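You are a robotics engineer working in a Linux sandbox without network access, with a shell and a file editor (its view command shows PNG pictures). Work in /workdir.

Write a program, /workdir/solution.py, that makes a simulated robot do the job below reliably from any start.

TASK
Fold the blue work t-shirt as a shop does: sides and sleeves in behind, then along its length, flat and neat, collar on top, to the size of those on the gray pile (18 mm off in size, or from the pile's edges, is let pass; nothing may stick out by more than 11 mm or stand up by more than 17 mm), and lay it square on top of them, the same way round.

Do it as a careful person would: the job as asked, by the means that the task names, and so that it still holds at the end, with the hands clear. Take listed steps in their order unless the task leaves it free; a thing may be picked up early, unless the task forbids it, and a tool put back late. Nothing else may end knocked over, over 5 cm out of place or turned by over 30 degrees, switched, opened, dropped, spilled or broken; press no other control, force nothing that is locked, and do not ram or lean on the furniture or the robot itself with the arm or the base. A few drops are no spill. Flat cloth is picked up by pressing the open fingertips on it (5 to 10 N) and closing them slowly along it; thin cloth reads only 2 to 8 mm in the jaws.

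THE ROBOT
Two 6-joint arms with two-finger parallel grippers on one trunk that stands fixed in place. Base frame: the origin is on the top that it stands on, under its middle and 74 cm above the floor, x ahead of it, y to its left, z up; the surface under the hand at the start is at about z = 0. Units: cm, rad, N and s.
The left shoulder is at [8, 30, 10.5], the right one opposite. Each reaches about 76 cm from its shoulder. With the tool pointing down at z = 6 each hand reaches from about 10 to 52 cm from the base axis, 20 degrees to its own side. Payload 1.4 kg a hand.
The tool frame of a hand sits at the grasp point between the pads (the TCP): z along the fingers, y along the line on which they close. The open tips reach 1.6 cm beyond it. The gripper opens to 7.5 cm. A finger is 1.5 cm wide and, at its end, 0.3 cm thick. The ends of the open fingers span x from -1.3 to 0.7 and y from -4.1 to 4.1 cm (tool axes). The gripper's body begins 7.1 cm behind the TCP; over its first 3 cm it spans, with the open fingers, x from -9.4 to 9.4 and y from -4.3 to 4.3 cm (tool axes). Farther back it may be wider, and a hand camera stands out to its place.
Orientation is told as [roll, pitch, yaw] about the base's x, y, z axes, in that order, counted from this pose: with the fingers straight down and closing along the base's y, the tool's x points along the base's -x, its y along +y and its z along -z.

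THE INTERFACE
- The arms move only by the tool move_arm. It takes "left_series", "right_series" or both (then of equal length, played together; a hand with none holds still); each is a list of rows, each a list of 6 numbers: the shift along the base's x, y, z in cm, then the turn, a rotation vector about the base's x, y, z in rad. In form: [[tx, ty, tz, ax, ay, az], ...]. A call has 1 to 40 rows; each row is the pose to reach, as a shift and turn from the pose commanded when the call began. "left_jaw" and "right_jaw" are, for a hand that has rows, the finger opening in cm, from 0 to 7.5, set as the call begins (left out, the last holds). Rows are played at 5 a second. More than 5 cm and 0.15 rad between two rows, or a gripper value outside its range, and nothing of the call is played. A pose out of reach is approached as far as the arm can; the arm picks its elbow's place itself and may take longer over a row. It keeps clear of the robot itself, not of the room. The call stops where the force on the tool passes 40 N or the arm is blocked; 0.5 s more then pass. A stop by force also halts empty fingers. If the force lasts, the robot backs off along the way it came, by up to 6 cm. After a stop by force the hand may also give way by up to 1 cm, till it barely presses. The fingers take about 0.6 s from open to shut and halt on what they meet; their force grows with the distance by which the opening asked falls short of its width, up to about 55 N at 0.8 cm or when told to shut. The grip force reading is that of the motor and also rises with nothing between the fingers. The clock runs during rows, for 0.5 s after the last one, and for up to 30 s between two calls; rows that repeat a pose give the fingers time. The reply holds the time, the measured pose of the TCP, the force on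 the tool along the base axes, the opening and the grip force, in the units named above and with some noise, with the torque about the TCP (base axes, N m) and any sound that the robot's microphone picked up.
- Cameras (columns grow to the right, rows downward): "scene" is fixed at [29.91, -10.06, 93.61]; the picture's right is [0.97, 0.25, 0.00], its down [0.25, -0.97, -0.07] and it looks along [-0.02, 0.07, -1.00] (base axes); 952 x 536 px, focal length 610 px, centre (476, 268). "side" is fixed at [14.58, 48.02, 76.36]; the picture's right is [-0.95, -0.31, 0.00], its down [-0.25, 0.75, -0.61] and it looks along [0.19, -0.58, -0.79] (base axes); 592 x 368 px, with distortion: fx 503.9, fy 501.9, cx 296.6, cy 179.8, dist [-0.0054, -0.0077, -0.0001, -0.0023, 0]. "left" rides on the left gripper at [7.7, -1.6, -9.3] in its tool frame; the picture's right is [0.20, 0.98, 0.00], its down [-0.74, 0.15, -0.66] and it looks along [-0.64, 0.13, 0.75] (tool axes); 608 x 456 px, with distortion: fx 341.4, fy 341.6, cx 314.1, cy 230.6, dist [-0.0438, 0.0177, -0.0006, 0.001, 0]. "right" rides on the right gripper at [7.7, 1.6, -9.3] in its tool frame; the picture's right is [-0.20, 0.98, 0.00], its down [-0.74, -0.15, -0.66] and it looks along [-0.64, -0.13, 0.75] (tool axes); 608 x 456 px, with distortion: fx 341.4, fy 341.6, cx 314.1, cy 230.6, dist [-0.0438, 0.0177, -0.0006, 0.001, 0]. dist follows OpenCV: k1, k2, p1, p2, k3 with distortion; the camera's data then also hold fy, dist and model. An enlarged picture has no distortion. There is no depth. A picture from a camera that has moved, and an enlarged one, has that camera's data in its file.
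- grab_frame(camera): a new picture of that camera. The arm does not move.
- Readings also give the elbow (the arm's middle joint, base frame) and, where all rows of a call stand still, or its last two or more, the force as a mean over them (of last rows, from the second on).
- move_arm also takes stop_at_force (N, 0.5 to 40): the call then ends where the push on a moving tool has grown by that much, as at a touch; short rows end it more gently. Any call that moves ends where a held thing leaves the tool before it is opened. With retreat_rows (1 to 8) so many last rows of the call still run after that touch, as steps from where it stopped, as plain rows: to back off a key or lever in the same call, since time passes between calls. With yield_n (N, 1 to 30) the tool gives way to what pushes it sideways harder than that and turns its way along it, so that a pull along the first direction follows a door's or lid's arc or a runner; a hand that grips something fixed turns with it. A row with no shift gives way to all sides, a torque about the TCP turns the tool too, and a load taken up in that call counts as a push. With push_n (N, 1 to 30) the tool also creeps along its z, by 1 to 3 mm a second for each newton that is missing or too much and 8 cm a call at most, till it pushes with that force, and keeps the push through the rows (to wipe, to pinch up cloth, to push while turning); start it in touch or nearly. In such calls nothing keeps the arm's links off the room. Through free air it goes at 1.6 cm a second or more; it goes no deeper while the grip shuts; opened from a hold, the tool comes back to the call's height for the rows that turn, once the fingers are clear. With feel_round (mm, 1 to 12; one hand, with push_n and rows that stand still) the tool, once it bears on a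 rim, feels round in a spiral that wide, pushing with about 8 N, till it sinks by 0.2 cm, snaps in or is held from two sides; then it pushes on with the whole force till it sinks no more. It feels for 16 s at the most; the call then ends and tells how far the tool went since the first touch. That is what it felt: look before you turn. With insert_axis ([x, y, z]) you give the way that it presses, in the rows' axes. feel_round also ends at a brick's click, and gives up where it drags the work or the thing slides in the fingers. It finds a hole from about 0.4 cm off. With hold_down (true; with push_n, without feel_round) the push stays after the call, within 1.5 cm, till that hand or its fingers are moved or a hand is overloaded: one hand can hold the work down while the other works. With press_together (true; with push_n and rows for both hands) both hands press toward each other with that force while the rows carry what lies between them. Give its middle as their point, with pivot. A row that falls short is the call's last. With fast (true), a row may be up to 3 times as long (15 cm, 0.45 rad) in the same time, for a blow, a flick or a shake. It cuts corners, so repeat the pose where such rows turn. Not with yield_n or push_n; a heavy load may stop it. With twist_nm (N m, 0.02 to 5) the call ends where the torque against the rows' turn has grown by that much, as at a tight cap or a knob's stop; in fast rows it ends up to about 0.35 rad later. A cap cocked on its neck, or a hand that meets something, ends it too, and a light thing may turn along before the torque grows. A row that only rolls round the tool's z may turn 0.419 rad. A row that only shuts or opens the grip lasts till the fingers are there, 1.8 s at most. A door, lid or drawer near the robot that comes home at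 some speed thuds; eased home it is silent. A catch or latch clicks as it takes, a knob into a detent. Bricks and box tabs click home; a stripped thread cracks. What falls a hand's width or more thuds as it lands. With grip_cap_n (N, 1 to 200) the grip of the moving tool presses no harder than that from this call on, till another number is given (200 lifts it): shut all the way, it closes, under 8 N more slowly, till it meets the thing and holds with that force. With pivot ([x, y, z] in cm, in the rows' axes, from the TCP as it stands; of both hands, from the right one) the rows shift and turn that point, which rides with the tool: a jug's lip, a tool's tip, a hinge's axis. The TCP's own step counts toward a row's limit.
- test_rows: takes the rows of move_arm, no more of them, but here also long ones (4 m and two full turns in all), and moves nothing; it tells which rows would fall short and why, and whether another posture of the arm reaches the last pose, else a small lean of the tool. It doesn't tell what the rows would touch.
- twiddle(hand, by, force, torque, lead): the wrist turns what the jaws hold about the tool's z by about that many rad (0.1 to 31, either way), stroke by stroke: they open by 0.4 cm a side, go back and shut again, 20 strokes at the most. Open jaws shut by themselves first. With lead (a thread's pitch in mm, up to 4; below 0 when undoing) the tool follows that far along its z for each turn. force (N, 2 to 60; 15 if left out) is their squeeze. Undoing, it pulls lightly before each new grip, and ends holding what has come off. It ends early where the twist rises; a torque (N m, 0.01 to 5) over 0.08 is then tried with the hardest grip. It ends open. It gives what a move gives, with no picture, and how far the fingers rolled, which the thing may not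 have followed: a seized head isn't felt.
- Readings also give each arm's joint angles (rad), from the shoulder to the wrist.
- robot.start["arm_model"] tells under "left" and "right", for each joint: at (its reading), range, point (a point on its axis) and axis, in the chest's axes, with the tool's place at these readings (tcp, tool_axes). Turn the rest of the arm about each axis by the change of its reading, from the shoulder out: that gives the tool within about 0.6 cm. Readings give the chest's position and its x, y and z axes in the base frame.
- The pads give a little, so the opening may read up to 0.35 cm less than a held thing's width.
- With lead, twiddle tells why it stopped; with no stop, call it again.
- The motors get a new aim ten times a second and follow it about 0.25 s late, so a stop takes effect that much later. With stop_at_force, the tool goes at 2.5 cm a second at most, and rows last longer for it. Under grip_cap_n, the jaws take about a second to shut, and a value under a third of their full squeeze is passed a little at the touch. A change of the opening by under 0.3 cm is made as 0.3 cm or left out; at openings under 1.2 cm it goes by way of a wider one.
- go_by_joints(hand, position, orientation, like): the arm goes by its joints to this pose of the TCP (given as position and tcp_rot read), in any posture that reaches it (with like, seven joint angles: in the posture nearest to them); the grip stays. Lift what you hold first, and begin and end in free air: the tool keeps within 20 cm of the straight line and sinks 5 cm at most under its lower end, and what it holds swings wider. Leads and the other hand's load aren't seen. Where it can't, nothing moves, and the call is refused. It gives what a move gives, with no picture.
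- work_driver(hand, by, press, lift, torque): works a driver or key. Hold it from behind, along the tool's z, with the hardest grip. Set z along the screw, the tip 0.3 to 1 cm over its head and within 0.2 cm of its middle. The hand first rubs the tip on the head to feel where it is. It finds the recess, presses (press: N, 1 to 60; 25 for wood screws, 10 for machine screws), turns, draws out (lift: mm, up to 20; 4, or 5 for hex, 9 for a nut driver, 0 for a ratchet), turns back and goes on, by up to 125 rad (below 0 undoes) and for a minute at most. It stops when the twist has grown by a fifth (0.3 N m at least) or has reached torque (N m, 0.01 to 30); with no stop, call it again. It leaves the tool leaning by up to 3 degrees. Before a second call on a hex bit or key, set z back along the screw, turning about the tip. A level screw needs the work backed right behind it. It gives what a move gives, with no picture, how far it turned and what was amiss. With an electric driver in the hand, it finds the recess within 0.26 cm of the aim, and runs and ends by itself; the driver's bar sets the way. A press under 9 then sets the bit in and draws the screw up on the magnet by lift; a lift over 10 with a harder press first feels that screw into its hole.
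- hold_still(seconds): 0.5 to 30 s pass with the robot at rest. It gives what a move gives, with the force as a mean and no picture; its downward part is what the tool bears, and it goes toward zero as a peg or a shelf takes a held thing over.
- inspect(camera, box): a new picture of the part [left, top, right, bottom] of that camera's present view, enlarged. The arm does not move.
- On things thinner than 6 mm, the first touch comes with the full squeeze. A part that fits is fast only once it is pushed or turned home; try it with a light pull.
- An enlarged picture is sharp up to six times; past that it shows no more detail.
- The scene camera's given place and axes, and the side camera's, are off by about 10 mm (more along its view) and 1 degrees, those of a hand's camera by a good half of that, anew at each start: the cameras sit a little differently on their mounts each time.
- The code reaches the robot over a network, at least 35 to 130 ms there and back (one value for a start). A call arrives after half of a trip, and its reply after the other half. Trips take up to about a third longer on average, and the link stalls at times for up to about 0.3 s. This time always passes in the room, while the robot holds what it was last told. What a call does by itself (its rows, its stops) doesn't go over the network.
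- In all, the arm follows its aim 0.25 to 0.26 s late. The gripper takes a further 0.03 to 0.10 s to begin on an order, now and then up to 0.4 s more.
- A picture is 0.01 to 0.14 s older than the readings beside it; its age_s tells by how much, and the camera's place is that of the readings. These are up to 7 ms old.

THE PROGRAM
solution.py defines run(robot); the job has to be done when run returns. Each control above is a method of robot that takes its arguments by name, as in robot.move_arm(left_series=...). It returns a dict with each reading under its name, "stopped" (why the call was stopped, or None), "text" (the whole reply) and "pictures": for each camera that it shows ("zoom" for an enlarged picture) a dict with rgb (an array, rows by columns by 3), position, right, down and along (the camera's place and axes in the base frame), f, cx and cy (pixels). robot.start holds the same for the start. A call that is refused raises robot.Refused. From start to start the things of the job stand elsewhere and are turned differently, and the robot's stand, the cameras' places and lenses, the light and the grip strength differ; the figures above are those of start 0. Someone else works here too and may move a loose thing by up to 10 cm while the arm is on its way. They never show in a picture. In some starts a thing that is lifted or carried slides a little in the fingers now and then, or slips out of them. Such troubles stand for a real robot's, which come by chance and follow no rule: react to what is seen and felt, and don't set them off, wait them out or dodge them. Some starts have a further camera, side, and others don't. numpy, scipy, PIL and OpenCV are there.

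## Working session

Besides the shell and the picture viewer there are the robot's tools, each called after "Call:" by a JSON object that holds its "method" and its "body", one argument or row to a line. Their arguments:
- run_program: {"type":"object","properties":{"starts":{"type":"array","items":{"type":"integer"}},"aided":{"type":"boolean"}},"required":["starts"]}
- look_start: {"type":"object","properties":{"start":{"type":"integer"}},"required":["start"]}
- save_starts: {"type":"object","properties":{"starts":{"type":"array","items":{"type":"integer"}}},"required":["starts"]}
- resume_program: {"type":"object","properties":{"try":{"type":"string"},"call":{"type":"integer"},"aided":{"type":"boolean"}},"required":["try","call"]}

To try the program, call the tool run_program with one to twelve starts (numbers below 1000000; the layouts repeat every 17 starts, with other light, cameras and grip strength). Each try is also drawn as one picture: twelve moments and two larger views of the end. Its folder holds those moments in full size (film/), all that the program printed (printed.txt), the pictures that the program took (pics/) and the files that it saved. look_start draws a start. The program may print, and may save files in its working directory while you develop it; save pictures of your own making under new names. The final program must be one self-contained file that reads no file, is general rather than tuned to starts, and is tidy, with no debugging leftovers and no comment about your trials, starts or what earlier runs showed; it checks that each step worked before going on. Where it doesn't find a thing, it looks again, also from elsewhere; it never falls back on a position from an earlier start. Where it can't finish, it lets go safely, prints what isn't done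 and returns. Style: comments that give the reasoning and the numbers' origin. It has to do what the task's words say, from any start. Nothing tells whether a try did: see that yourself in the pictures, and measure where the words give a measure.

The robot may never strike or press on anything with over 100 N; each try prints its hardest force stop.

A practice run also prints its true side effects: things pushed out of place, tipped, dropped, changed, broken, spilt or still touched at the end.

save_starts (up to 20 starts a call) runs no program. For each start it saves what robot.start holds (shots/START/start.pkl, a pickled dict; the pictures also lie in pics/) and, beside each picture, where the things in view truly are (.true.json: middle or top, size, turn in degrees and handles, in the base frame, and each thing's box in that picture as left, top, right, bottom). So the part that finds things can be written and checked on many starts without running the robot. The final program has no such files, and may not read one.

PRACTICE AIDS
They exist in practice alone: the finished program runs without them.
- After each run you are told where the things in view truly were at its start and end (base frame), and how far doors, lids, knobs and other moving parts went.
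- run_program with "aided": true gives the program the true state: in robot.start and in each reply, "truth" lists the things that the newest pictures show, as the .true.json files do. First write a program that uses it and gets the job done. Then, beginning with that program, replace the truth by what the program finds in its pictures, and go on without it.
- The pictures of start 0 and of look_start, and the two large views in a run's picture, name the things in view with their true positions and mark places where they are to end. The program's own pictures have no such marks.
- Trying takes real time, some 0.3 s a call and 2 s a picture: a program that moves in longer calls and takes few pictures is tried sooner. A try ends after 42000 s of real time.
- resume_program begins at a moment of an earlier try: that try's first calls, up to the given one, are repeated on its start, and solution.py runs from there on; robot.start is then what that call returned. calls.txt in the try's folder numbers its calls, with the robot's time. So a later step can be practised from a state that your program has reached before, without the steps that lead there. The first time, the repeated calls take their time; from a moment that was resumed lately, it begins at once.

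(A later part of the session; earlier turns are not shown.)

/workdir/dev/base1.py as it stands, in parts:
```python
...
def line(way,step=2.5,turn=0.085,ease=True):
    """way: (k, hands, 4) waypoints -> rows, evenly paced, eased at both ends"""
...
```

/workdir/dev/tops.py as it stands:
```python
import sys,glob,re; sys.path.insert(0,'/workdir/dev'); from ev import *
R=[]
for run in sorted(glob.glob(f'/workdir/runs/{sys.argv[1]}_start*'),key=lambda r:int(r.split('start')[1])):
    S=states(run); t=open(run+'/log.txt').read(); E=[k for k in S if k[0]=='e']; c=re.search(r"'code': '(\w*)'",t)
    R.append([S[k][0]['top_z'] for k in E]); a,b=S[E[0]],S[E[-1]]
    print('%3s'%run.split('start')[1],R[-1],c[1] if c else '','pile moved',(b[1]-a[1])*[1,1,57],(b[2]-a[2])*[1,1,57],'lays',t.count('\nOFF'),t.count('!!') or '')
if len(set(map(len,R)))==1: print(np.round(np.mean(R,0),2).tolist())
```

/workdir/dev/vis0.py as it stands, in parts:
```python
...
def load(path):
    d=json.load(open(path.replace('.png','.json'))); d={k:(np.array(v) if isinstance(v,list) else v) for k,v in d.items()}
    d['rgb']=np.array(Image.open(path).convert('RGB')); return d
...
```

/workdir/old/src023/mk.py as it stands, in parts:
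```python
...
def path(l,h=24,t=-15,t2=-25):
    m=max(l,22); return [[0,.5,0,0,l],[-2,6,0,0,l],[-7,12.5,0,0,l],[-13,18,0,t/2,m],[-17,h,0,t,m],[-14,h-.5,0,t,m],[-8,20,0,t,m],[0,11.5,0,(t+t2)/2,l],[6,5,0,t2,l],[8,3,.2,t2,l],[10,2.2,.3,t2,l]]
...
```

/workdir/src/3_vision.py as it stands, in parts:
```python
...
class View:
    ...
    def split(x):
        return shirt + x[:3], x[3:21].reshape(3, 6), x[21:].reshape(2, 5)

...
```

Call:
{"method": "run_program", "body": {
  "starts": [67,52,53,62,63,64,59,61,57,55,54,65],
  "aided": true
}}

```text
start 67: the program ran to its end; ended at 84 s after 52 calls; force stops 0; side effects: none; picture: runs/039_start67/film.png
truly, at the start (base frame, cm): blue work t-shirt middle [37.5, -7.6, 0.2], its own corners (two of the hem, then the upper outer ends) [[52.5, 20.3, 0.2], [16.3, 16.0, 0.3], [11.8, -23.4, 0.3], [66.3, -16.9, 0.3]], the middle of its top edge [40.2, -29.8, 0.2], 100% lying open; folded gray t-shirt middle [42.9, 43.2, 3.1], turned 116.0 degrees; folded gray t-shirt middle [42.2, 42.4, 1.0], turned 113.0 degrees; white wash tub middle [7.0, -56.0, 3.5], turned 90.0 degrees
truly, at the end (base frame, cm): blue work t-shirt middle [37.0, -12.3, 0.7], its own corners (two of the hem, then the upper outer ends) [[62.2, -3.4, 0.2], [56.7, 3.0, 0.1], [25.7, -23.4, 0.5], [25.7, -16.4, 0.1]], the middle of its top edge [19.0, -23.9, 0.2], 52% lying open; white wash tub middle [7.0, -56.0, 3.5], turned 90.0 degrees; folded gray t-shirt middle [42.9, 43.2, 3.1], turned 116.0 degrees; folded gray t-shirt middle [42.2, 42.4, 1.0], turned 113.0 degrees
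Not done: folding the shirt along its length, square onto the pile (the narrowed shirt is not to be seen).

start 52: the program ran to its end; ended at 337 s after 156 calls; force stops 0; side effects: none; picture: runs/039_start52/film.png
truly, at the start (base frame, cm): blue work t-shirt middle [33.9, -8.8, 0.2], its own corners (two of the hem, then the upper outer ends) [[42.9, 21.7, 0.2], [8.3, 10.0, 0.3], [11.9, -29.5, 0.3], [63.9, -12.0, 0.3]], the middle of its top edge [41.0, -30.0, 0.2], 100% lying open; folded gray t-shirt middle [43.7, 41.5, 3.1], turned 109.0 degrees; folded gray t-shirt middle [42.8, 40.2, 1.0], turned 106.0 degrees; white wash tub middle [7.0, -56.0, 3.5], turned 90.0 degrees
truly, at the end (base frame, cm): blue work t-shirt middle [44.8, 42.8, 5.1], its own corners (two of the hem, then the upper outer ends) [[37.1, 28.9, 5.2], [31.3, 43.4, 5.0], [40.3, 37.8, 5.2], [39.8, 43.9, 4.6]], the middle of its top edge [33.5, 39.5, 4.7], 30% lying open; white wash tub middle [7.0, -56.0, 3.5], turned 90.0 degrees; folded gray t-shirt middle [44.2, 41.9, 3.1], turned 109.0 degrees; folded gray t-shirt middle [43.3, 41.1, 1.0], turned 109.0 degrees
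Done: the folded shirt lies on the pile.

start 53: the program ran to its end; ended at 323 s after 152 calls; force stops 0; side effects: none; picture: runs/039_start53/film.png
truly, at the start (base frame, cm): blue work t-shirt middle [38.2, -10.4, 0.2], its own corners (two of the hem, then the upper outer ends) [[52.4, 18.0, 0.2], [16.4, 12.6, 0.3], [13.0, -27.0, 0.3], [67.2, -18.9, 0.3]], the middle of its top edge [41.5, -32.5, 0.2], 100% lying open; folded gray t-shirt middle [48.3, 37.5, 3.1], turned 97.0 degrees; folded gray t-shirt middle [47.1, 36.5, 1.0], turned 94.0 degrees; white wash tub middle [7.0, -56.0, 3.5], turned 90.0 degrees
truly, at the end (base frame, cm): blue work t-shirt middle [49.0, 36.2, 5.3], its own corners (two of the hem, then the upper outer ends) [[37.4, 27.4, 5.3], [37.6, 40.3, 4.8], [42.4, 33.5, 5.1], [46.4, 39.5, 5.0]], the middle of its top edge [36.9, 35.9, 4.3], 27% lying open; white wash tub middle [7.0, -56.0, 3.5], turned 90.0 degrees; folded gray t-shirt middle [47.9, 35.6, 3.1], turned 96.0 degrees; folded gray t-shirt middle [46.5, 35.2, 1.0], turned 96.0 degrees
Done: the folded shirt lies on the pile.

start 62: the program ran to its end; ended at 316 s after 150 calls; force stops 0; side effects: none; picture: runs/039_start62/film.png
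truly, at the start (base frame, cm): blue work t-shirt middle [34.0, -11.0, 0.2], its own corners (two of the hem, then the upper outer ends) [[42.9, 19.5, 0.2], [8.4, 7.8, 0.3], [12.1, -31.8, 0.3], [64.0, -14.2, 0.3]], the middle of its top edge [41.2, -32.2, 0.2], 100% lying open; folded gray t-shirt middle [45.2, 38.1, 3.1], turned 90.0 degrees; folded gray t-shirt middle [44.3, 37.7, 1.0], turned 87.0 degrees; white wash tub middle [7.0, -56.0, 3.5], turned 90.0 degrees
truly, at the end (base frame, cm): blue work t-shirt middle [45.8, 36.5, 5.2], its own corners (two of the hem, then the upper outer ends) [[33.1, 27.2, 5.1], [34.4, 42.0, 4.6], [39.4, 33.6, 4.9], [41.2, 39.7, 4.9]], the middle of its top edge [33.8, 36.7, 4.2], 28% lying open; white wash tub middle [7.0, -56.0, 3.5], turned 90.0 degrees; folded gray t-shirt middle [45.5, 36.1, 3.1], turned 88.0 degrees; folded gray t-shirt middle [44.7, 36.5, 1.0], turned 88.0 degrees
Done: the folded shirt lies on the pile.

start 63: the program ran to its end; ended at 302 s after 146 calls; force stops 0; side effects: none; picture: runs/039_start63/film.png
truly, at the start (base frame, cm): blue work t-shirt middle [39.0, -6.6, 0.2], its own corners (two of the hem, then the upper outer ends) [[53.0, 21.9, 0.2], [17.0, 16.2, 0.3], [13.9, -23.4, 0.3], [68.1, -14.9, 0.3]], the middle of its top edge [42.5, -28.7, 0.2], 100% lying open; folded gray t-shirt middle [41.9, 39.7, 3.1], turned 105.0 degrees; folded gray t-shirt middle [40.8, 38.4, 1.0], turned 102.0 degrees; white wash tub middle [7.0, -56.0, 3.5], turned 90.0 degrees
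truly, at the end (base frame, cm): blue work t-shirt middle [42.3, 39.0, 5.2], its own corners (two of the hem, then the upper outer ends) [[31.4, 27.8, 4.6], [29.4, 41.0, 5.0], [38.3, 33.5, 5.2], [37.0, 42.6, 5.1]], the middle of its top edge [30.8, 37.1, 4.8], 28% lying open; white wash tub middle [7.0, -56.0, 3.5], turned 90.0 degrees; folded gray t-shirt middle [41.9, 38.4, 3.1], turned 101.0 degrees; folded gray t-shirt middle [40.6, 37.6, 1.0], turned 101.0 degrees
Done: the folded shirt lies on the pile.

start 64: the program ran to its end; ended at 339 s after 152 calls; force stops 0; side effects: none; picture: runs/039_start64/film.png
truly, at the start (base frame, cm): blue work t-shirt middle [38.6, -6.2, 0.2], its own corners (two of the hem, then the upper outer ends) [[53.8, 21.6, 0.2], [17.6, 17.6, 0.3], [12.7, -21.9, 0.3], [67.3, -15.7, 0.3]], the middle of its top edge [41.1, -28.5, 0.2], 100% lying open; folded gray t-shirt middle [45.8, 36.9, 3.1], turned 83.0 degrees; folded gray t-shirt middle [44.9, 37.2, 1.0], turned 80.0 degrees; white wash tub middle [7.0, -56.0, 3.5], turned 90.0 degrees
truly, at the end (base frame, cm): blue work t-shirt middle [46.7, 35.9, 5.2], its own corners (two of the hem, then the upper outer ends) [[33.1, 28.8, 5.1], [34.4, 43.1, 4.9], [40.5, 34.1, 4.8], [42.2, 38.8, 5.2]], the middle of its top edge [35.5, 38.3, 4.8], 29% lying open; white wash tub middle [7.0, -56.0, 3.5], turned 90.0 degrees; folded gray t-shirt middle [46.3, 36.2, 3.1], turned 84.0 degrees; folded gray t-shirt middle [45.7, 37.1, 1.0], turned 82.0 degrees
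Done: the folded shirt lies on the pile.

start 59: the program ran to its end; ended at 342 s after 160 calls; force stops 0; side effects: none; picture: runs/039_start59/film.png
truly, at the start (base frame, cm): blue work t-shirt middle [36.9, -7.3, 0.2], its own corners (two of the hem, then the upper outer ends) [[50.5, 21.4, 0.2], [14.5, 15.2, 0.3], [11.9, -24.4, 0.3], [66.0, -15.2, 0.3]], the middle of its top edge [40.6, -29.4, 0.2], 100% lying open; folded gray t-shirt middle [44.6, 41.4, 3.1], turned 118.0 degrees; folded gray t-shirt middle [44.0, 40.6, 1.0], turned 116.0 degrees; white wash tub middle [7.0, -56.0, 3.5], turned 90.0 degrees
truly, at the end (base frame, cm): blue work t-shirt middle [45.4, 41.5, 5.2], its own corners (two of the hem, then the upper outer ends) [[40.4, 27.0, 5.4], [31.5, 40.0, 4.4], [40.9, 35.4, 4.7], [38.6, 42.1, 5.1]], the middle of its top edge [35.3, 35.8, 4.6], 29% lying open; white wash tub middle [7.0, -56.0, 3.5], turned 90.0 degrees; folded gray t-shirt middle [45.5, 40.7, 3.1], turned 124.0 degrees; folded gray t-shirt middle [44.5, 40.1, 1.0], turned 124.0 degrees
Done: the folded shirt lies on the pile.

start 61: the program ran to its end; ended at 345 s after 160 calls; force stops 0; side effects: none; picture: runs/039_start61/film.png
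truly, at the start (base frame, cm): blue work t-shirt middle [37.6, -11.6, 0.2], its own corners (two of the hem, then the upper outer ends) [[50.2, 17.5, 0.2], [14.5, 10.2, 0.3], [13.3, -29.5, 0.3], [67.0, -18.5, 0.3]], the middle of its top edge [42.1, -33.5, 0.2], 100% lying open; folded gray t-shirt middle [36.2, 38.5, 3.1], turned 68.0 degrees; folded gray t-shirt middle [35.1, 38.1, 1.0], turned 65.0 degrees
truly, at the end (base frame, cm): blue work t-shirt middle [36.9, 38.1, 5.2], its own corners (two of the hem, then the upper outer ends) [[21.5, 35.2, 4.5], [26.9, 48.3, 4.6], [29.2, 38.0, 4.8], [34.2, 44.0, 5.1]], the middle of its top edge [26.7, 41.2, 4.8], 29% lying open; white wash tub middle [7.0, -61.0, 3.5], turned 90.0 degrees; folded gray t-shirt middle [36.6, 37.6, 3.1], turned 68.0 degrees; folded gray t-shirt middle [36.0, 38.5, 1.0], turned 69.0 degrees
Done: the folded shirt lies on the pile.

start 57: the program ran to its end; ended at 284 s after 144 calls; force stops 0; side effects: none; picture: runs/039_start57/film.png
truly, at the start (base frame, cm): blue work t-shirt middle [36.0, -31.0, 0.2], its own corners (two of the hem, then the upper outer ends) [[50.5, -2.8, 0.2], [14.4, -7.8, 0.3], [10.6, -47.3, 0.3], [64.9, -39.8, 0.3]], the middle of its top edge [39.1, -53.2, 0.2], 100% lying open; folded gray t-shirt middle [37.7, 22.2, 3.1], turned 69.0 degrees; folded gray t-shirt middle [36.7, 21.9, 1.0], turned 66.0 degrees
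truly, at the end (base frame, cm): blue work t-shirt middle [40.0, 21.8, 5.3], its own corners (two of the hem, then the upper outer ends) [[27.3, 16.9, 4.5], [29.6, 30.3, 4.6], [30.3, 21.7, 4.6], [36.4, 26.7, 5.3]], the middle of its top edge [28.7, 24.9, 4.3], 27% lying open; white wash tub middle [7.0, -76.0, 3.5], turned 90.0 degrees; folded gray t-shirt middle [39.0, 21.7, 3.1], turned 73.0 degrees; folded gray t-shirt middle [38.0, 22.2, 1.0], turned 72.0 degrees
Done: the folded shirt lies on the pile.

start 55: the program ran to its end; ended at 309 s after 145 calls; force stops 0; side effects: none; picture: runs/039_start55/film.png
truly, at the start (base frame, cm): blue work t-shirt middle [36.7, -12.1, 0.2], its own corners (two of the hem, then the upper outer ends) [[48.0, 17.6, 0.2], [12.6, 8.6, 0.3], [13.3, -31.1, 0.3], [66.4, -17.6, 0.3]], the middle of its top edge [42.3, -33.8, 0.2], 100% lying open; folded gray t-shirt middle [45.8, 37.7, 3.1], turned 83.0 degrees; folded gray t-shirt middle [44.9, 38.1, 1.0], turned 80.0 degrees; white wash tub middle [7.0, -56.0, 3.5], turned 90.0 degrees
truly, at the end (base frame, cm): blue work t-shirt middle [46.8, 36.8, 5.2], its own corners (two of the hem, then the upper outer ends) [[33.5, 29.8, 4.4], [36.0, 43.4, 4.7], [39.7, 35.2, 5.7], [43.3, 41.2, 5.2]], the middle of its top edge [34.9, 39.0, 4.4], 28% lying open; white wash tub middle [7.0, -56.0, 3.5], turned 90.0 degrees; folded gray t-shirt middle [46.4, 36.0, 3.1], turned 87.0 degrees; folded gray t-shirt middle [45.6, 36.7, 1.0], turned 86.0 degrees
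Done: the folded shirt lies on the pile.

start 54: the program ran to its end; ended at 325 s after 145 calls; force stops 0; side effects: none; picture: runs/039_start54/film.png
truly, at the start (base frame, cm): blue work t-shirt middle [34.2, -31.6, 0.2], its own corners (two of the hem, then the upper outer ends) [[46.8, -2.5, 0.2], [11.1, -9.9, 0.3], [9.9, -49.6, 0.3], [63.6, -38.4, 0.3]], the middle of its top edge [38.7, -53.5, 0.2], 100% lying open; folded gray t-shirt middle [42.9, 24.5, 3.1], turned 76.0 degrees; folded gray t-shirt middle [42.0, 24.6, 1.0], turned 73.0 degrees
truly, at the end (base frame, cm): blue work t-shirt middle [44.3, 23.6, 5.2], its own corners (two of the hem, then the upper outer ends) [[30.9, 20.0, 4.3], [34.1, 32.7, 4.6], [37.4, 22.2, 5.1], [40.8, 29.3, 5.5]], the middle of its top edge [32.9, 26.9, 4.5], 28% lying open; white wash tub middle [7.0, -76.0, 3.5], turned 90.0 degrees
Done: the folded shirt lies on the pile.

start 65: the program ran to its end; ended at 272 s after 140 calls; force stops 0; side effects: none; picture: runs/039_start65/film.png
truly, at the start (base frame, cm): blue work t-shirt middle [34.1, -9.9, 0.2], its own corners (two of the hem, then the upper outer ends) [[43.1, 20.6, 0.2], [8.5, 8.9, 0.3], [12.1, -30.6, 0.3], [64.1, -13.1, 0.3]], the middle of its top edge [41.2, -31.1, 0.2], 100% lying open; folded gray t-shirt middle [46.9, 41.0, 3.1], turned 76.0 degrees; folded gray t-shirt middle [46.0, 41.2, 1.0], turned 74.0 degrees; white wash tub middle [7.0, -56.0, 3.5], turned 90.0 degrees
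truly, at the end (base frame, cm): blue work t-shirt middle [48.1, 39.4, 5.3], its own corners (two of the hem, then the upper outer ends) [[34.0, 38.3, 5.2], [39.0, 48.6, 4.8], [41.6, 36.8, 5.5], [45.2, 42.7, 4.7]], the middle of its top edge [36.5, 40.7, 4.9], 27% lying open; white wash tub middle [7.0, -56.0, 3.5], turned 90.0 degrees; folded gray t-shirt middle [47.0, 39.6, 3.1], turned 78.0 degrees; folded gray t-shirt middle [46.1, 40.4, 1.0], turned 75.0 degrees
Done: the folded shirt lies on the pile.
```

```bash
cd /workdir; python3 dev/tops.py 039; python3 dev/ev.py 039 z01; ls runs/039_start67; tail -40 runs/039_start67/log.txt | cut -c1-260
```

```text
 52 [8.3, 8.3, 7.3, 7.0]  pile moved [ 0.0  0.0  0.0] [ 0.0  0.0  0.0] lays 1 
 53 [8.6, 8.6, 7.6, 7.3]  pile moved [ 0.0  0.0  0.0] [ 0.0 -0.1  0.0] lays 1 
 54 [8.3, 8.3, 7.6, 7.6]  pile moved [-0.1  0.0  1.0] [ 0.0  0.0  0.0] lays 2 
 55 [8.6, 8.6, 7.4, 7.0]  pile moved [-0.2 -0.3  1.0] [-0.1 -0.4  1.0] lays 1 
 57 [8.7, 8.7, 7.5, 7.1]  pile moved [ 0.0  0.0  0.0] [ 0.0  0.0  0.0] lays 1 
 59 [8.0, 8.0, 7.5, 7.0]  pile moved [ 0.0 -0.2  1.0] [ 0.0 -0.3  1.0] lays 2 
 61 [7.8, 7.8, 7.1, 7.1]  pile moved [ 0.0  0.0  0.0] [ 0.0  0.1  0.0] lays 2 
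 62 [8.8, 8.8, 7.7, 7.7]  pile moved [ 0.0  0.0  0.0] [ 0.0  0.0  0.0] lays 2 
 63 [7.8, 7.8, 7.5, 7.2]  pile moved [ 0.0  0.0  0.0] [ 0.0  0.0  0.0] lays 1 
 64 [8.6, 8.6, 7.8, 7.6]  pile moved [ 0.0  0.0  0.0] [ 0.0  0.0  0.0] lays 2 
 65 [8.1, 8.1, 7.5, 7.2]  pile moved [ 0.0  0.0  0.0] [ 0.0  0.0  0.0] lays 1 
 52 z01 sh [-10.0  11.2] [ -9.7 -11.6] fold [ 11.1  11.0] [12.5 -7.6] neck [-10.9   1.2] hem [-10.9 -11.7] c [ 0.9  0.7] a  3.8 top 7.0 | home 0.6 1.0   0 lo [-1.1 -0.5] 0
 53 z01 sh [-10.3  10.8] [ -9.4 -11.1] fold [ 12.6   8.7] [11.7 -8.7] neck [-10.9   1.4] hem [-11.3  -9.8] c [ 1.2  0.5] a  0.2 top 7.3 | home 1.9 1.4  -1 lo [-1.4 -0.3] 0
 54 z01 sh [-6.4 21.9] [-9.3  0.4] fold [ 14.8  16.8] [11.8 -1.1] neck [-9.3 11.0] hem [-10.3  -8.9] c [ 2.4  9.3] a 10.3 top 7.7 | home 10.1 9.5   6 lo [-0.9  0.6] -1
 55 z01 sh [-10.1  11.7] [-10.6 -10.6] fold [ 11.8   9.2] [10.5 -8.6] neck [-11.6   2.4] hem [-12.6 -10.8] c [ 0.4  0.8] a -1.6 top 7.0 | home 1.8 1.6   4 lo [-0.8  0.7] -1
 57 z01 sh [-9.3 11.8] [ -9.3 -10.0] fold [ 11.9   8.3] [12.2 -7.9] neck [-10.8   0.0] hem [ -9.8 -11.5] c [ 0.9  0.4] a -0.7 top 7.1 | home 1.4 1.3   4 lo [-1.1  0.2] -1
 59 z01 sh [-11.0  11.3] [-11.1 -10.0] fold [ 11.6   9.1] [11.5 -8.6] neck [-11.2   1.6] hem [-11.9 -12.0] c [ 0.4  0.7] a -0.6 top 7.1 | home 1.1 0.7   6 lo [-1.2  0.1] 0
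 61 z01 sh [-11.6  11.5] [-11.7 -11.7] fold [ 10.5   9.3] [11.5 -7.9] neck [-10.5  -0.4] hem [-13.1 -13.0] c [ 0.1  0.6] a  1.7 top 7.1 | home 1.0 1.0   0 lo [-0.9  0.6] 1
 62 z01 sh [-11.5  10.6] [-11.4 -10.5] fold [ 10.6   9.3] [11.3 -7.3] neck [-11.7   0.2] hem [-12.1 -11.3] c [ 0.3  0.4] a  1.8 top 7.7 | home 2.0 1.3  -2 lo [-0.8  0.4] 0
 63 z01 sh [-10.1  10.9] [-11.5 -10.5] fold [ 11.7   9.8] [11.6 -7.9] neck [-11.1   0.8] hem [-12.3 -11.8] c [ 0.5  0.5] a -0.0 top 7.2 | home 1.3 0.8  -4 lo [-1.4 -0.5] 0
 64 z01 sh [-11.2   9.8] [-11.5 -10.6] fold [ 11.3   9.3] [11.4 -9.1] neck [-11.0   1.0] hem [-12.4 -12.6] c [ 0.4 -0.3] a  0.6 top 7.5 | home 0.9 0.8   1 lo [-0.7  0.8] -2
 65 z01 sh [-9.5 10.7] [-11.6  -9.5] fold [ 12.4   9.0] [11.8 -9.0] neck [-10.5  -1.1] hem [-12.4  -9.7] c [ 1.1  0.0] a -2.6 top 7.2 | home 1.4 0.8   2 lo [-1.0  0.6] -3
 67 z01 sh [ -3.5 -56.0] [ -5.7 -35.3] fold [-50.8 -39.0] [-49.3 -58.7] neck [-50.9 -49.8] hem [-3.1 -5.2] c [-29.6 -47.3] a 71.6 top 2.5 | home 0.0 0.0   0 lo [-1.0 -0.4] -3
a01_scene.jpg
a01_scene.json
a02_scene.jpg
a02_scene.json
a03_scene.jpg
a03_scene.json
b01_scene.jpg
b01_scene.json
b02_scene.jpg
b02_scene.json
b03_scene.jpg
b03_scene.json
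c01_scene.jpg
c01_scene.json
c02_scene.jpg
c02_scene.json
c03_scene.jpg
c03_scene.json
c04_scene.jpg
c04_scene.json
calls.txt
film
film.png
log.txt
pics
printed.txt
s01_scene.jpg
s01_scene.json
s02_left.jpg
s02_left.json
s02_right.jpg
s02_right.json
s02_scene.jpg
s02_scene.json
s03_left.jpg
s03_left.json
s03_right.jpg
s03_right.json
s03_scene.jpg
s03_scene.json
solution.py
z01_scene.jpg
z01_scene.json
z01_side.jpg
z01_side.json
     left [27.26 13.27  1.5 ] [-85.  30.  -0.] err [ 0.03  0.07 -0.  ] F [1.4, -1.3, -0.8] w 3.5
     right [ 31.03 -27.46   1.58] [ 95. -27.  -1.] err [-0.09 -0.04  0.08] F [0.0, 0.2, 0.1] w 3.52
[34] b let_go<fold_side<g n=3 t=56.8 real=579 
     left [25.7  13.21  3.84] [-85.  30.  -0.] err [-0.05  0.16 -0.26] F [0.5, 1.9, -0.7] w 3.5
     right [ 29.68 -27.66   3.92] [ 94. -22.  -2.] err [-0.09 -0.17 -0.26] F [-0.3, -2.0, -2.3] w 3.52
[35] b travel<observe<fold_side n=22 t=61.9 real=582 
     left [23.85 51.95 14.06] [29.  1.  3.] err [-0.15 -0.05  0.06] F [-1.2, -1.7, -0.9] w 3.5
     right [ 28.91 -47.97  12.05] [11. -0.  0.] err [-0.09  0.03  0.05] F [-2.1, 1.0, -2.1] w 3.52
  TRUTH b03 36 {"centre": [37.6, -8.0, 0.7], "corners": [[49.8, -27.3, 0.5], [45.4, 18.6, 1.3], [24.4, 15.5, 1.0], [30.4, -29.7, 1.9]], "top_z": 2.6, "own_corners": [[39.6, 18.8, 0.2], [31.8, 16.4, 0.2], [43.1, -22.9, 0.6], [36.5, -19.9, 0.1]], "lies_open": 0.
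[37] c travel<observe<approach n=1 t=63.0 real=585 
  TRUTH c01 38 {"centre": [37.6, -8.0, 0.7], "corners": [[49.8, -27.3, 0.5], [45.4, 18.6, 1.3], [24.4, 15.5, 1.0], [30.4, -29.7, 1.9]], "top_z": 2.6, "own_corners": [[39.6, 18.8, 0.2], [31.8, 16.4, 0.2], [43.1, -22.9, 0.6], [36.5, -19.9, 0.1]], "lies_open": 0.
[39] c travel<approach<turn_strip n=14 t=66.7 real=588 
     left [40.97 10.95  3.88] [ 6. -0. 21.] err [-0.04 -0.26  0.28] F [0.7, -0.2, 1.2] w 7.5
     right [ 33.66 -20.8    3.83] [36.  0.  0.] err [ 0.22 -0.    0.23] F [1.0, -0.5, 1.2] w 7.5
  TRUTH c02 40 {"centre": [37.6, -8.0, 0.7], "corners": [[49.8, -27.3, 0.5], [45.4, 18.6, 1.3], [24.4, 15.5, 1.0], [30.4, -29.7, 1.9]], "top_z": 2.6, "own_corners": [[39.6, 18.8, 0.2], [31.8, 16.4, 0.2], [43.1, -22.9, 0.6], [36.5, -19.9, 0.1]], "lies_open": 0.
[41] c go<press<slide n=3 t=68.0 real=601 
     left [41.01 10.94  0.46] [ 6. -0. 21.] err [ 0.   -0.27  0.56] F [2.7, -1.4, 2.9] w 7.5
     right [ 33.61 -20.77   0.3 ] [36.  0.  0.] err [0.17 0.03 0.4 ] F [0.2, -0.2, 4.5] w 7.48
[42] c go<press<slide n=1 t=68.8 real=623 
     left [41.1  10.99  0.38] [ 6. -1. 21.] err [ 0.08 -0.23  0.98] F [-0.2, 0.4, 4.7] w 7.5
     right [ 33.62 -20.79   0.23] [36.  0.  0.] err [0.18 0.   0.72] F [0.4, 0.8, 6.8] w 7.48
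[43] c slide<turn_strip<fold_onto_pile n=19 t=73.2 real=752 
     left [55.32 -7.77  0.64] [-59.   1.  40.] err [0.72 0.1  1.9 ] F [0.2, 0.0, 4.2] w 7.5
     right [ 22.73 -12.47   0.72] [-32.   2.   0.] err [0.67 0.25 1.11] F [0.3, -2.6, 8.8] w 7.48
[44] c slide<turn_strip<fold_onto_pile n=4 t=74.7 real=778 
     left [54.58 -7.74  3.8 ] [-59.   3.  40.] err [-0.01  0.13 -0.8 ] F [-1.3, 0.7, -1.9] w 7.5
     right [ 22.06 -12.89   4.32] [-32.  -0.  -0.] err [ 0.   -0.17 -0.28] F [1.0, -0.4, -0.7] w 7.5
[45] c travel<observe<approach n=19 t=79.2 real=781 
     left [23.99 52.12 14.12] [30.  1.  3.] err [-0.01  0.12  0.12] F [-3.2, -3.9, -3.3] w 7.5
     right [ 29.03 -47.88  12.03] [10.  0.  0.] err [0.03 0.12 0.03] F [-2.5, 3.0, -2.5] w 7.5
  TRUTH c03 46 {"centre": [37.0, -12.3, 0.7], "corners": [[64.3, -8.7, 1.3], [53.2, 9.0, 1.5], [14.3, -14.1, 1.8], [24.3, -31.2, 0.5]], "top_z": 2.5, "own_corners": [[62.2, -3.4, 0.2], [56.7, 3.0, 0.1], [25.7, -23.4, 0.5], [25.7, -16.4, 0.1]], "lies_open": 0.5
[47] c travel<observe<approach n=6 t=81.1 real=784 
     left [17.   57.1  14.08] [60.  1.  3.] err [0.   0.1  0.08] F [2.0, 3.4, 1.4] w 7.5
     right [ 27.15 -54.98  14.  ] [-20.  -1.   1.] err [0.15 0.02 0.  ] F [3.4, -1.1, 0.9] w 7.5
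  TRUTH c04 48 {"centre": [37.0, -12.3, 0.7], "corners": [[64.3, -8.7, 1.3], [53.2, 9.0, 1.5], [14.3, -14.1, 1.8], [24.3, -31.2, 0.5]], "top_z": 2.5, "own_corners": [[62.2, -3.4, 0.2], [56.7, 3.0, 0.1], [25.7, -23.4, 0.5], [25.7, -16.4, 0.1]], "lies_open": 0.5
[49] c go<set_jaws<run n=1 t=82.8 real=786 
     left [17.07 57.1  14.06] [60.  1.  3.] err [0.07 0.1  0.06] F [-0.6, -2.5, -1.5] w 4.96
     right [ 27.14 -54.97  13.99] [-20.  -1.   1.] err [ 0.14  0.03 -0.01] F [-0.8, -0.1, -0.3] w 5.0
[50] c travel<run<run n=1 t=83.7 real=786 
  TRUTH z01 51 {"centre": [37.0, -12.3, 0.7], "corners": [[64.3, -8.7, 1.3], [53.2, 9.0, 1.5], [14.3, -14.1, 1.8], [24.3, -31.2, 0.5]], "top_z": 2.5, "own_corners": [[62.2, -3.4, 0.2], [56.7, 3.0, 0.1], [25.7, -23.4, 0.5], [25.7, -16.4, 0.1]], "lies_open": 0.5Traceback (most recent call last):
  File "/workdir/dev/tops.py", line 5, in <module>
    R.append([S[k][0]['top_z'] for k in E]); a,b=S[E[0]],S[E[-1]]
                                                   ~^^^
IndexError: list index out of range
```

View /workdir/runs/039_start67/film.png

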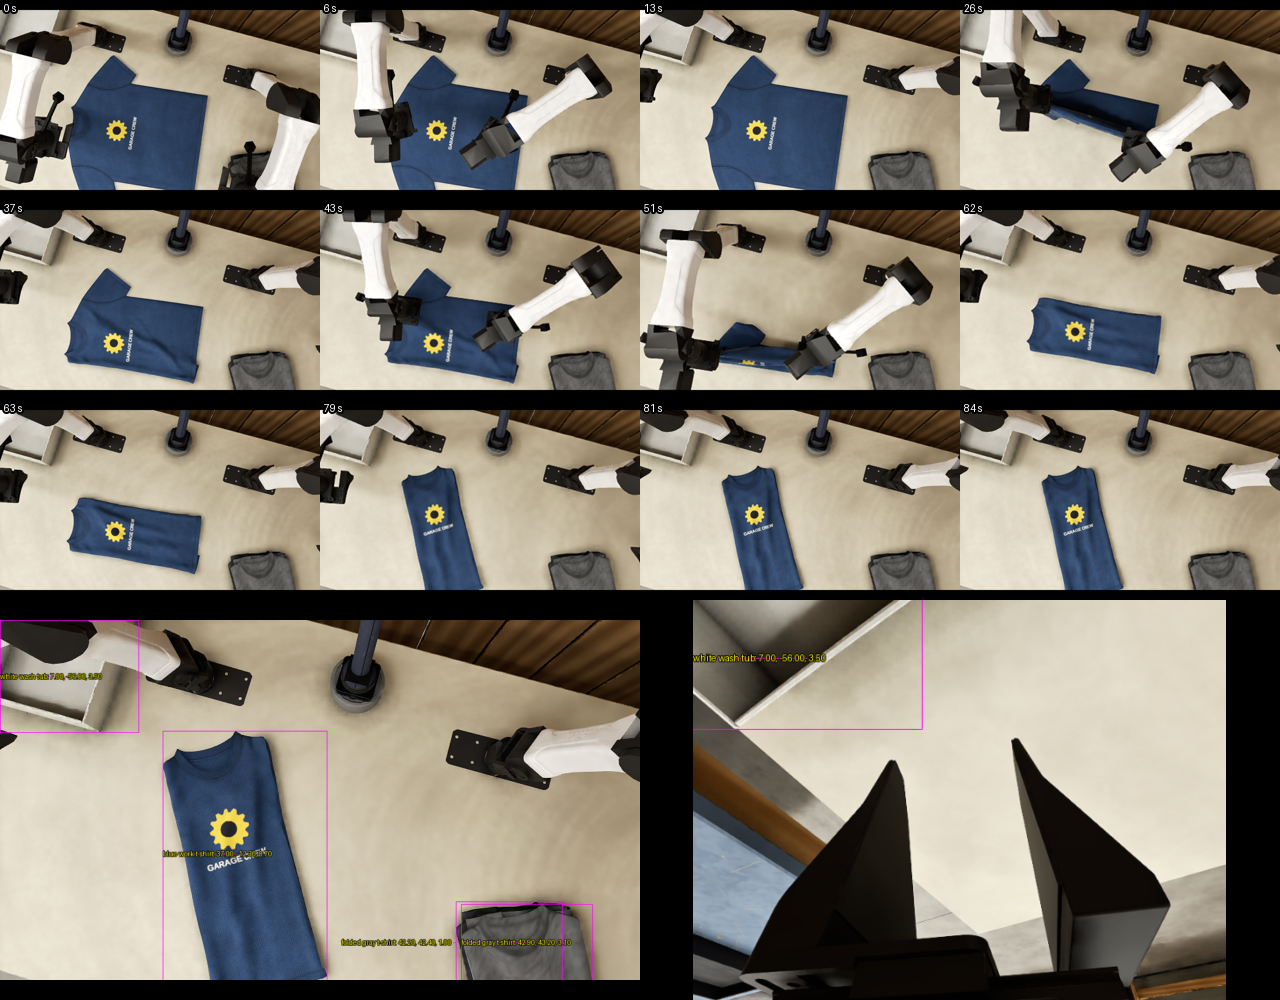

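```bash
cd /workdir; ls shots | sort -n | tr '\n' ' '; du -sh shots runs; df -h /workdir | tail -1; cat runs/039_start67/c03_scene.json | head -c 600
```

```text
0 1 2 3 4 5 6 7 8 9 10 11 12 13 14 15 16 17 18 19 20 21 22 23 24 25 26 27 28 29 30 31 32 33 34 35 36 37 38 39 218M	shots
5.8G	runs
/dev/vda        252G  7.8G   74G  10% /
{"position": [31.88, 1.89, 94.16], "right": [-0.2555, 0.9668, 0.0], "down": [0.9611, 0.254, -0.1088], "along": [-0.1052, -0.0278, -0.9941], "f": 736.3, "cx": 476.0, "cy": 268.0, "age_s": 0.045, "truth": [{"name": "blue work t-shirt", "centre": [37.0, -12.3, 0.7], "corners": [[64.3, -8.7, 1.3], [53.2, 9.0, 1.5], [14.3, -14.1, 1.8], [24.3, -31.2, 0.5]], "top_z": 2.5, "own_corners": [[62.2, -3.4, 0.2], [56.7, 3.0, 0.1], [25.7, -23.4, 0.5], [25.7, -16.4, 0.1]], "lies_open": 0.52, "neck": [19.0, -23.9, 0.2]}, {"name": "folded gray t-shirt", "centre": [42.9, 43.2, 3.1], "size": [21.5, 24.4, 2.1], "y
```

View /workdir/runs/039_start67/c04_scene.jpg

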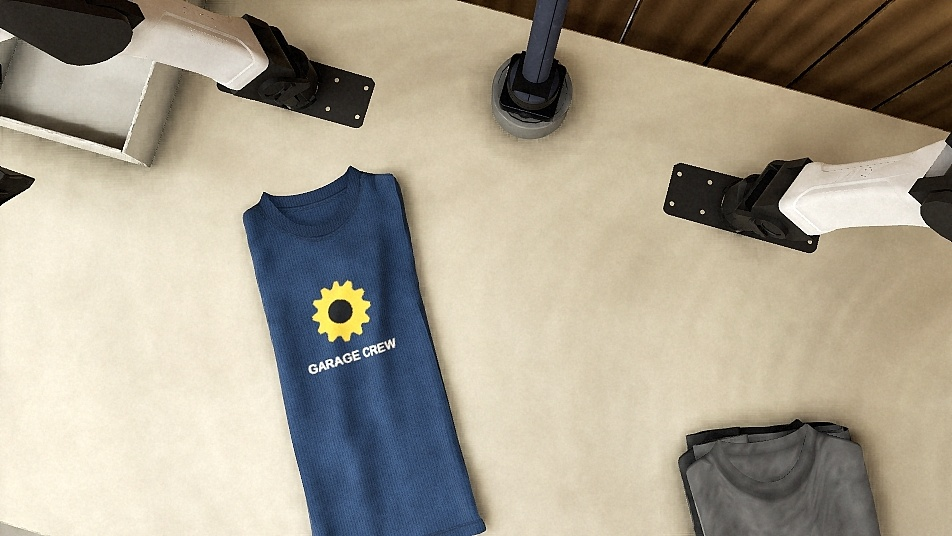

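Call:
{"method": "save_starts", "body": {
  "starts": [100,101,102,103,104,105,106,107,108,109,110,111,112,113,114,115,116,117,118,119]
}}

```text
shots/100: start.pkl, pics/000_scene.true.json, pics/000_right.true.json, pics/000_left.true.json, pics/000_side.true.json
shots/101: start.pkl, pics/000_scene.true.json, pics/000_right.true.json, pics/000_left.true.json, pics/000_side.true.json
shots/102: start.pkl, pics/000_scene.true.json, pics/000_right.true.json, pics/000_left.true.json, pics/000_side.true.json
shots/103: start.pkl, pics/000_scene.true.json, pics/000_right.true.json, pics/000_left.true.json, pics/000_side.true.json
shots/104: start.pkl, pics/000_scene.true.json, pics/000_right.true.json, pics/000_left.true.json, pics/000_side.true.json
shots/105: start.pkl, pics/000_scene.true.json, pics/000_right.true.json, pics/000_left.true.json, pics/000_side.true.json
shots/106: start.pkl, pics/000_scene.true.json, pics/000_right.true.json, pics/000_left.true.json, pics/000_side.true.json
shots/107: start.pkl, pics/000_scene.true.json, pics/000_right.true.json, pics/000_left.true.json, pics/000_side.true.json
shots/108: start.pkl, pics/000_scene.true.json, pics/000_right.true.json, pics/000_left.true.json, pics/000_side.true.json
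shots/109: start.pkl, pics/000_scene.true.json, pics/000_right.true.json, pics/000_left.true.json, pics/000_side.true.json
shots/110: start.pkl, pics/000_scene.true.json, pics/000_right.true.json, pics/000_left.true.json, pics/000_side.true.json
shots/111: start.pkl, pics/000_scene.true.json, pics/000_right.true.json, pics/000_left.true.json, pics/000_side.true.json
shots/112: start.pkl, pics/000_scene.true.json, pics/000_right.true.json, pics/000_left.true.json, pics/000_side.true.json
shots/113: start.pkl, pics/000_scene.true.json, pics/000_right.true.json, pics/000_left.true.json, pics/000_side.true.json
shots/114: start.pkl, pics/000_scene.true.json, pics/000_right.true.json, pics/000_left.true.json, pics/000_side.true.json
shots/115: start.pkl, pics/000_scene.true.json, pics/000_right.true.json, pics/000_left.true.json, pics/000_side.true.json
shots/116: start.pkl, pics/000_scene.true.json, pics/000_right.true.json, pics/000_left.true.json, pics/000_side.true.json
shots/117: start.pkl, pics/000_scene.true.json, pics/000_right.true.json, pics/000_left.true.json, pics/000_side.true.json
shots/118: start.pkl, pics/000_scene.true.json, pics/000_right.true.json, pics/000_left.true.json, pics/000_side.true.json
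shots/119: start.pkl, pics/000_scene.true.json, pics/000_right.true.json, pics/000_left.true.json, pics/000_side.true.json
```

Call:
{"method": "save_starts", "body": {
  "starts": [120,121,122,123,124,125,126,127,128,129,130,131,132,133,134,135,136,137,138,139]
}}

```text
shots/120: start.pkl, pics/000_scene.true.json, pics/000_right.true.json, pics/000_left.true.json, pics/000_side.true.json
shots/121: start.pkl, pics/000_scene.true.json, pics/000_right.true.json, pics/000_left.true.json, pics/000_side.true.json
shots/122: start.pkl, pics/000_scene.true.json, pics/000_right.true.json, pics/000_left.true.json, pics/000_side.true.json
shots/123: start.pkl, pics/000_scene.true.json, pics/000_right.true.json, pics/000_left.true.json, pics/000_side.true.json
shots/124: start.pkl, pics/000_scene.true.json, pics/000_right.true.json, pics/000_left.true.json, pics/000_side.true.json
shots/125: start.pkl, pics/000_scene.true.json, pics/000_right.true.json, pics/000_left.true.json, pics/000_side.true.json
shots/126: start.pkl, pics/000_scene.true.json, pics/000_right.true.json, pics/000_left.true.json, pics/000_side.true.json
shots/127: start.pkl, pics/000_scene.true.json, pics/000_right.true.json, pics/000_left.true.json, pics/000_side.true.json
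shots/128: start.pkl, pics/000_scene.true.json, pics/000_right.true.json, pics/000_left.true.json, pics/000_side.true.json
shots/129: start.pkl, pics/000_scene.true.json, pics/000_right.true.json, pics/000_left.true.json, pics/000_side.true.json
shots/130: start.pkl, pics/000_scene.true.json, pics/000_right.true.json, pics/000_left.true.json, pics/000_side.true.json
shots/131: start.pkl, pics/000_scene.true.json, pics/000_right.true.json, pics/000_left.true.json, pics/000_side.true.json
shots/132: start.pkl, pics/000_scene.true.json, pics/000_right.true.json, pics/000_left.true.json, pics/000_side.true.json
shots/133: start.pkl, pics/000_scene.true.json, pics/000_right.true.json, pics/000_left.true.json, pics/000_side.true.json
shots/134: start.pkl, pics/000_scene.true.json, pics/000_right.true.json, pics/000_left.true.json, pics/000_side.true.json
shots/135: start.pkl, pics/000_scene.true.json, pics/000_right.true.json, pics/000_left.true.json, pics/000_side.true.json
shots/136: start.pkl, pics/000_scene.true.json, pics/000_right.true.json, pics/000_left.true.json, pics/000_side.true.json
shots/137: start.pkl, pics/000_scene.true.json, pics/000_right.true.json, pics/000_left.true.json, pics/000_side.true.json
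shots/138: start.pkl, pics/000_scene.true.json, pics/000_right.true.json, pics/000_left.true.json, pics/000_side.true.json
shots/139: start.pkl, pics/000_scene.true.json, pics/000_right.true.json, pics/000_left.true.json, pics/000_side.true.json
```

Call:
{"method": "save_starts", "body": {
  "starts": [140,141,142,143,144,145,146,147,148,149,150,151,152,153,154,155,156,157,158,159]
}}

```text
shots/140: start.pkl, pics/000_scene.true.json, pics/000_right.true.json, pics/000_left.true.json, pics/000_side.true.json
shots/141: start.pkl, pics/000_scene.true.json, pics/000_right.true.json, pics/000_left.true.json, pics/000_side.true.json
shots/142: start.pkl, pics/000_scene.true.json, pics/000_right.true.json, pics/000_left.true.json, pics/000_side.true.json
shots/143: start.pkl, pics/000_scene.true.json, pics/000_right.true.json, pics/000_left.true.json, pics/000_side.true.json
shots/144: start.pkl, pics/000_scene.true.json, pics/000_right.true.json, pics/000_left.true.json, pics/000_side.true.json
shots/145: start.pkl, pics/000_scene.true.json, pics/000_right.true.json, pics/000_left.true.json, pics/000_side.true.json
shots/146: start.pkl, pics/000_scene.true.json, pics/000_right.true.json, pics/000_left.true.json, pics/000_side.true.json
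shots/147: start.pkl, pics/000_scene.true.json, pics/000_right.true.json, pics/000_left.true.json, pics/000_side.true.json
shots/148: start.pkl, pics/000_scene.true.json, pics/000_right.true.json, pics/000_left.true.json, pics/000_side.true.json
shots/149: start.pkl, pics/000_scene.true.json, pics/000_right.true.json, pics/000_left.true.json, pics/000_side.true.json
shots/150: start.pkl, pics/000_scene.true.json, pics/000_right.true.json, pics/000_left.true.json, pics/000_side.true.json
shots/151: start.pkl, pics/000_scene.true.json, pics/000_right.true.json, pics/000_left.true.json, pics/000_side.true.json
shots/152: start.pkl, pics/000_scene.true.json, pics/000_right.true.json, pics/000_left.true.json, pics/000_side.true.json
shots/153: start.pkl, pics/000_scene.true.json, pics/000_right.true.json, pics/000_left.true.json, pics/000_side.true.json
shots/154: start.pkl, pics/000_scene.true.json, pics/000_right.true.json, pics/000_left.true.json, pics/000_side.true.json
shots/155: start.pkl, pics/000_scene.true.json, pics/000_right.true.json, pics/000_left.true.json, pics/000_side.true.json
shots/156: start.pkl, pics/000_scene.true.json, pics/000_right.true.json, pics/000_left.true.json, pics/000_side.true.json
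shots/157: start.pkl, pics/000_scene.true.json, pics/000_right.true.json, pics/000_left.true.json, pics/000_side.true.json
shots/158: start.pkl, pics/000_scene.true.json, pics/000_right.true.json, pics/000_left.true.json, pics/000_side.true.json
shots/159: start.pkl, pics/000_scene.true.json, pics/000_right.true.json, pics/000_left.true.json, pics/000_side.true.json
```

Call:
{"method": "save_starts", "body": {
  "starts": [160,161,162,163,164,165,166,167,168,169,170,171,172,173,174,175,176,177,178,179]
}}

```text
shots/160: start.pkl, pics/000_scene.true.json, pics/000_right.true.json, pics/000_left.true.json, pics/000_side.true.json
shots/161: start.pkl, pics/000_scene.true.json, pics/000_right.true.json, pics/000_left.true.json, pics/000_side.true.json
shots/162: start.pkl, pics/000_scene.true.json, pics/000_right.true.json, pics/000_left.true.json, pics/000_side.true.json
shots/163: start.pkl, pics/000_scene.true.json, pics/000_right.true.json, pics/000_left.true.json, pics/000_side.true.json
shots/164: start.pkl, pics/000_scene.true.json, pics/000_right.true.json, pics/000_left.true.json, pics/000_side.true.json
shots/165: start.pkl, pics/000_scene.true.json, pics/000_right.true.json, pics/000_left.true.json, pics/000_side.true.json
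shots/166: start.pkl, pics/000_scene.true.json, pics/000_right.true.json, pics/000_left.true.json, pics/000_side.true.json
shots/167: start.pkl, pics/000_scene.true.json, pics/000_right.true.json, pics/000_left.true.json, pics/000_side.true.json
shots/168: start.pkl, pics/000_scene.true.json, pics/000_right.true.json, pics/000_left.true.json, pics/000_side.true.json
shots/169: start.pkl, pics/000_scene.true.json, pics/000_right.true.json, pics/000_left.true.json, pics/000_side.true.json
shots/170: start.pkl, pics/000_scene.true.json, pics/000_right.true.json, pics/000_left.true.json, pics/000_side.true.json
shots/171: start.pkl, pics/000_scene.true.json, pics/000_right.true.json, pics/000_left.true.json, pics/000_side.true.json
shots/172: start.pkl, pics/000_scene.true.json, pics/000_right.true.json, pics/000_left.true.json, pics/000_side.true.json
shots/173: start.pkl, pics/000_scene.true.json, pics/000_right.true.json, pics/000_left.true.json, pics/000_side.true.json
shots/174: start.pkl, pics/000_scene.true.json, pics/000_right.true.json, pics/000_left.true.json, pics/000_side.true.json
shots/175: start.pkl, pics/000_scene.true.json, pics/000_right.true.json, pics/000_left.true.json, pics/000_side.true.json
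shots/176: start.pkl, pics/000_scene.true.json, pics/000_right.true.json, pics/000_left.true.json, pics/000_side.true.json
shots/177: start.pkl, pics/000_scene.true.json, pics/000_right.true.json, pics/000_left.true.json, pics/000_side.true.json
shots/178: start.pkl, pics/000_scene.true.json, pics/000_right.true.json, pics/000_left.true.json, pics/000_side.true.json
shots/179: start.pkl, pics/000_scene.true.json, pics/000_right.true.json, pics/000_left.true.json, pics/000_side.true.json
```

```bash
cd /workdir; cat > dev/cover.py <<'E'
import pickle,glob,json,numpy as np,cv2,os
np.set_printoptions(suppress=True,precision=1,linewidth=200)
C={}
for d in glob.glob('/workdir/shots/*'):
    n=int(os.path.basename(d)); p=json.load(open(d+'/pics/000_scene.json')); C[n]=p
for d in glob.glob('/workdir/runs/03[5-9]_start*'):
    n=int(d.split('start')[1]); C.setdefault(n,json.load(open(d+'/s01_scene.json')))
def foot(p,z=0.6):
    R=np.array([p['right'],p['down'],p['along']]).T; px=np.array([[0,0],[952,0],[952,536],[0,536.]]); r=np.c_[(px-[p['cx'],p['cy']])/p['f'],np.ones(4)]@R.T
    return np.array(p['position'])[:2]+r[:,:2]*((z-p['position'][2])/r[:,2])[:,None]
if __name__=='__main__':
    im=np.full((800,900,3),255,np.uint8); cnt=np.zeros((800,900))
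    T=lambda P:np.int32(np.c_[450-5*np.array(P)[:,1],600-5*np.array(P)[:,0]])
    rows=[]
    for n,p in sorted(C.items()):
        f=foot(p); m=np.zeros((800,900),np.uint8); cv2.fillPoly(m,[T(f)],1); cnt+=m
        rows.append([n,*p['position'],p['f'],np.degrees(np.arctan2(p['right'][1],p['right'][0])),np.degrees(np.arccos(-p['along'][2]))])
    rows=np.array(rows); print(len(rows)); print(rows.min(0),rows.max(0),rows.mean(0),rows.std(0),sep='\n'); print(np.histogram(rows[:,5],np.arange(-180,181,15)))
    im=cv2.applyColorMap((255*(cnt/len(C))**3).astype(np.uint8),cv2.COLORMAP_VIRIDIS)
    for lv,c in ((.999,(0,0,255)),(.95,(255,255,255)),(.8,(0,0,0))):
        cv2.drawContours(im,cv2.findContours((cnt/len(C)>=lv).astype(np.uint8),0,1)[0],-1,c,1)
    for x in range(0,81,10): cv2.putText(im,str(x),(5,600-5*x),0,.4,(255,255,255)); cv2.line(im,(30,600-5*x),(900,600-5*x),(128,128,128))
    for y in range(-80,81,10): cv2.putText(im,str(y),(440-5*y,790),0,.4,(255,255,255)); cv2.line(im,(450-5*y,150),(450-5*y,770),(128,128,128))
    cv2.imwrite('/tmp/m.png',im[130:])
    for k in range(17): 
        r=rows[rows[:,0]%17==k]; print(k,len(r),r[:,1:].mean(0),r[:,1:].std(0))
E
python3 dev/cover.py
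```

```text
139
[   0.    -4.6  -27.6   87.3  511.9 -176.4    0. ]
[179.   55.5  21.3  96.2 736.3 179.5  29.8]
[ 93.3  16.9  -0.3  92.3 697.1 -63.   14. ]
[57.9 12.  10.8  1.9 69.3 77.3  6.8]
(array([ 3,  4,  6,  1, 18, 24, 34, 15,  3,  2,  3,  4,  9,  0,  0,  0,  2,  0,  1,  0,  3,  0,  1,  6]), array([-180, -165, -150, -135, -120, -105,  -90,  -75,  -60,  -45,  -30,  -15,    0,   15,   30,   45,   60,   75,   90,  105,  120,  135,  150,  165,  180]))
0 8 [ 21.5  -4.6  92.7 683.5 -63.7  11.3] [10.  10.5  1.1 69.2 45.   6.7]
1 9 [  7.7  -3.7  91.1 736.3 -83.3  17.8] [ 7.2  8.8  1.7  0.  14.3  5.9]
2 9 [ 18.    3.6  92.3 679.4 -68.5  13.4] [11.  10.9  1.4 80.7 96.8  5.3]
3 9 [ 15.9   2.9  94.  718.8 -91.8  16.3] [ 9.9 11.3  2.2 36.5 34.9  8.8]
4 9 [ 10.2  -1.9  91.3 713.3 -82.7  16.7] [10.6  8.8  1.9 56.6 38.2  6.7]
5 8 [ 18.    0.   92.5 695.8 -49.9  12.5] [ 8.8 11.9  1.1 68.2 96.3  4.3]
6 8 [ 18.7   5.2  94.6 654.8 -41.8  14.2] [ 12.4   5.7   1.8 105.3 125.6   6.3]
7 7 [ 20.3  -3.9  92.7 692.2 -77.3   9.9] [11.9  7.9  1.4 70.1 27.7  6.8]
8 9 [ 17.2   2.1  92.  681.9 -53.3  13.2] [11.8 11.2  1.8 71.9 85.   7.5]
9 8 [ 22.8  -8.   91.4 701.3 -33.   14.7] [16.7  9.   1.9 61.6 67.8  6.9]
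10 7 [ 17.9  -2.4  92.3 685.6 -68.6  12.6] [11.3  9.3  1.6 81.8 51.3  6. ]
11 8 [ 16.9  -8.   92.3 688.5 -69.6  13.6] [ 9.9 10.1  1.3 71.1 48.4  5.2]
12 8 [ 23.6   3.5  92.7 645.4   2.2  10.7] [  9.1  11.7   0.9  76.8 117.3   4.6]
13 8 [ 14.2   7.   92.  688.6 -76.   14.6] [10.   7.9  1.2 82.6 98.8  5.3]
14 8 [ 16.7   1.4  92.7 730.8 -69.1  12. ] [11.4  6.5  1.1 10.5 55.5  5.9]
15 7 [  7.8  -2.3  89.6 736.3 -79.8  21.5] [13.8 12.5  2.   0.  40.7  5.8]
16 9 [ 20.3   2.4  92.7 714.1 -61.8  11.8] [10.4 10.7  1.1 41.7 85.9  5.3]
```

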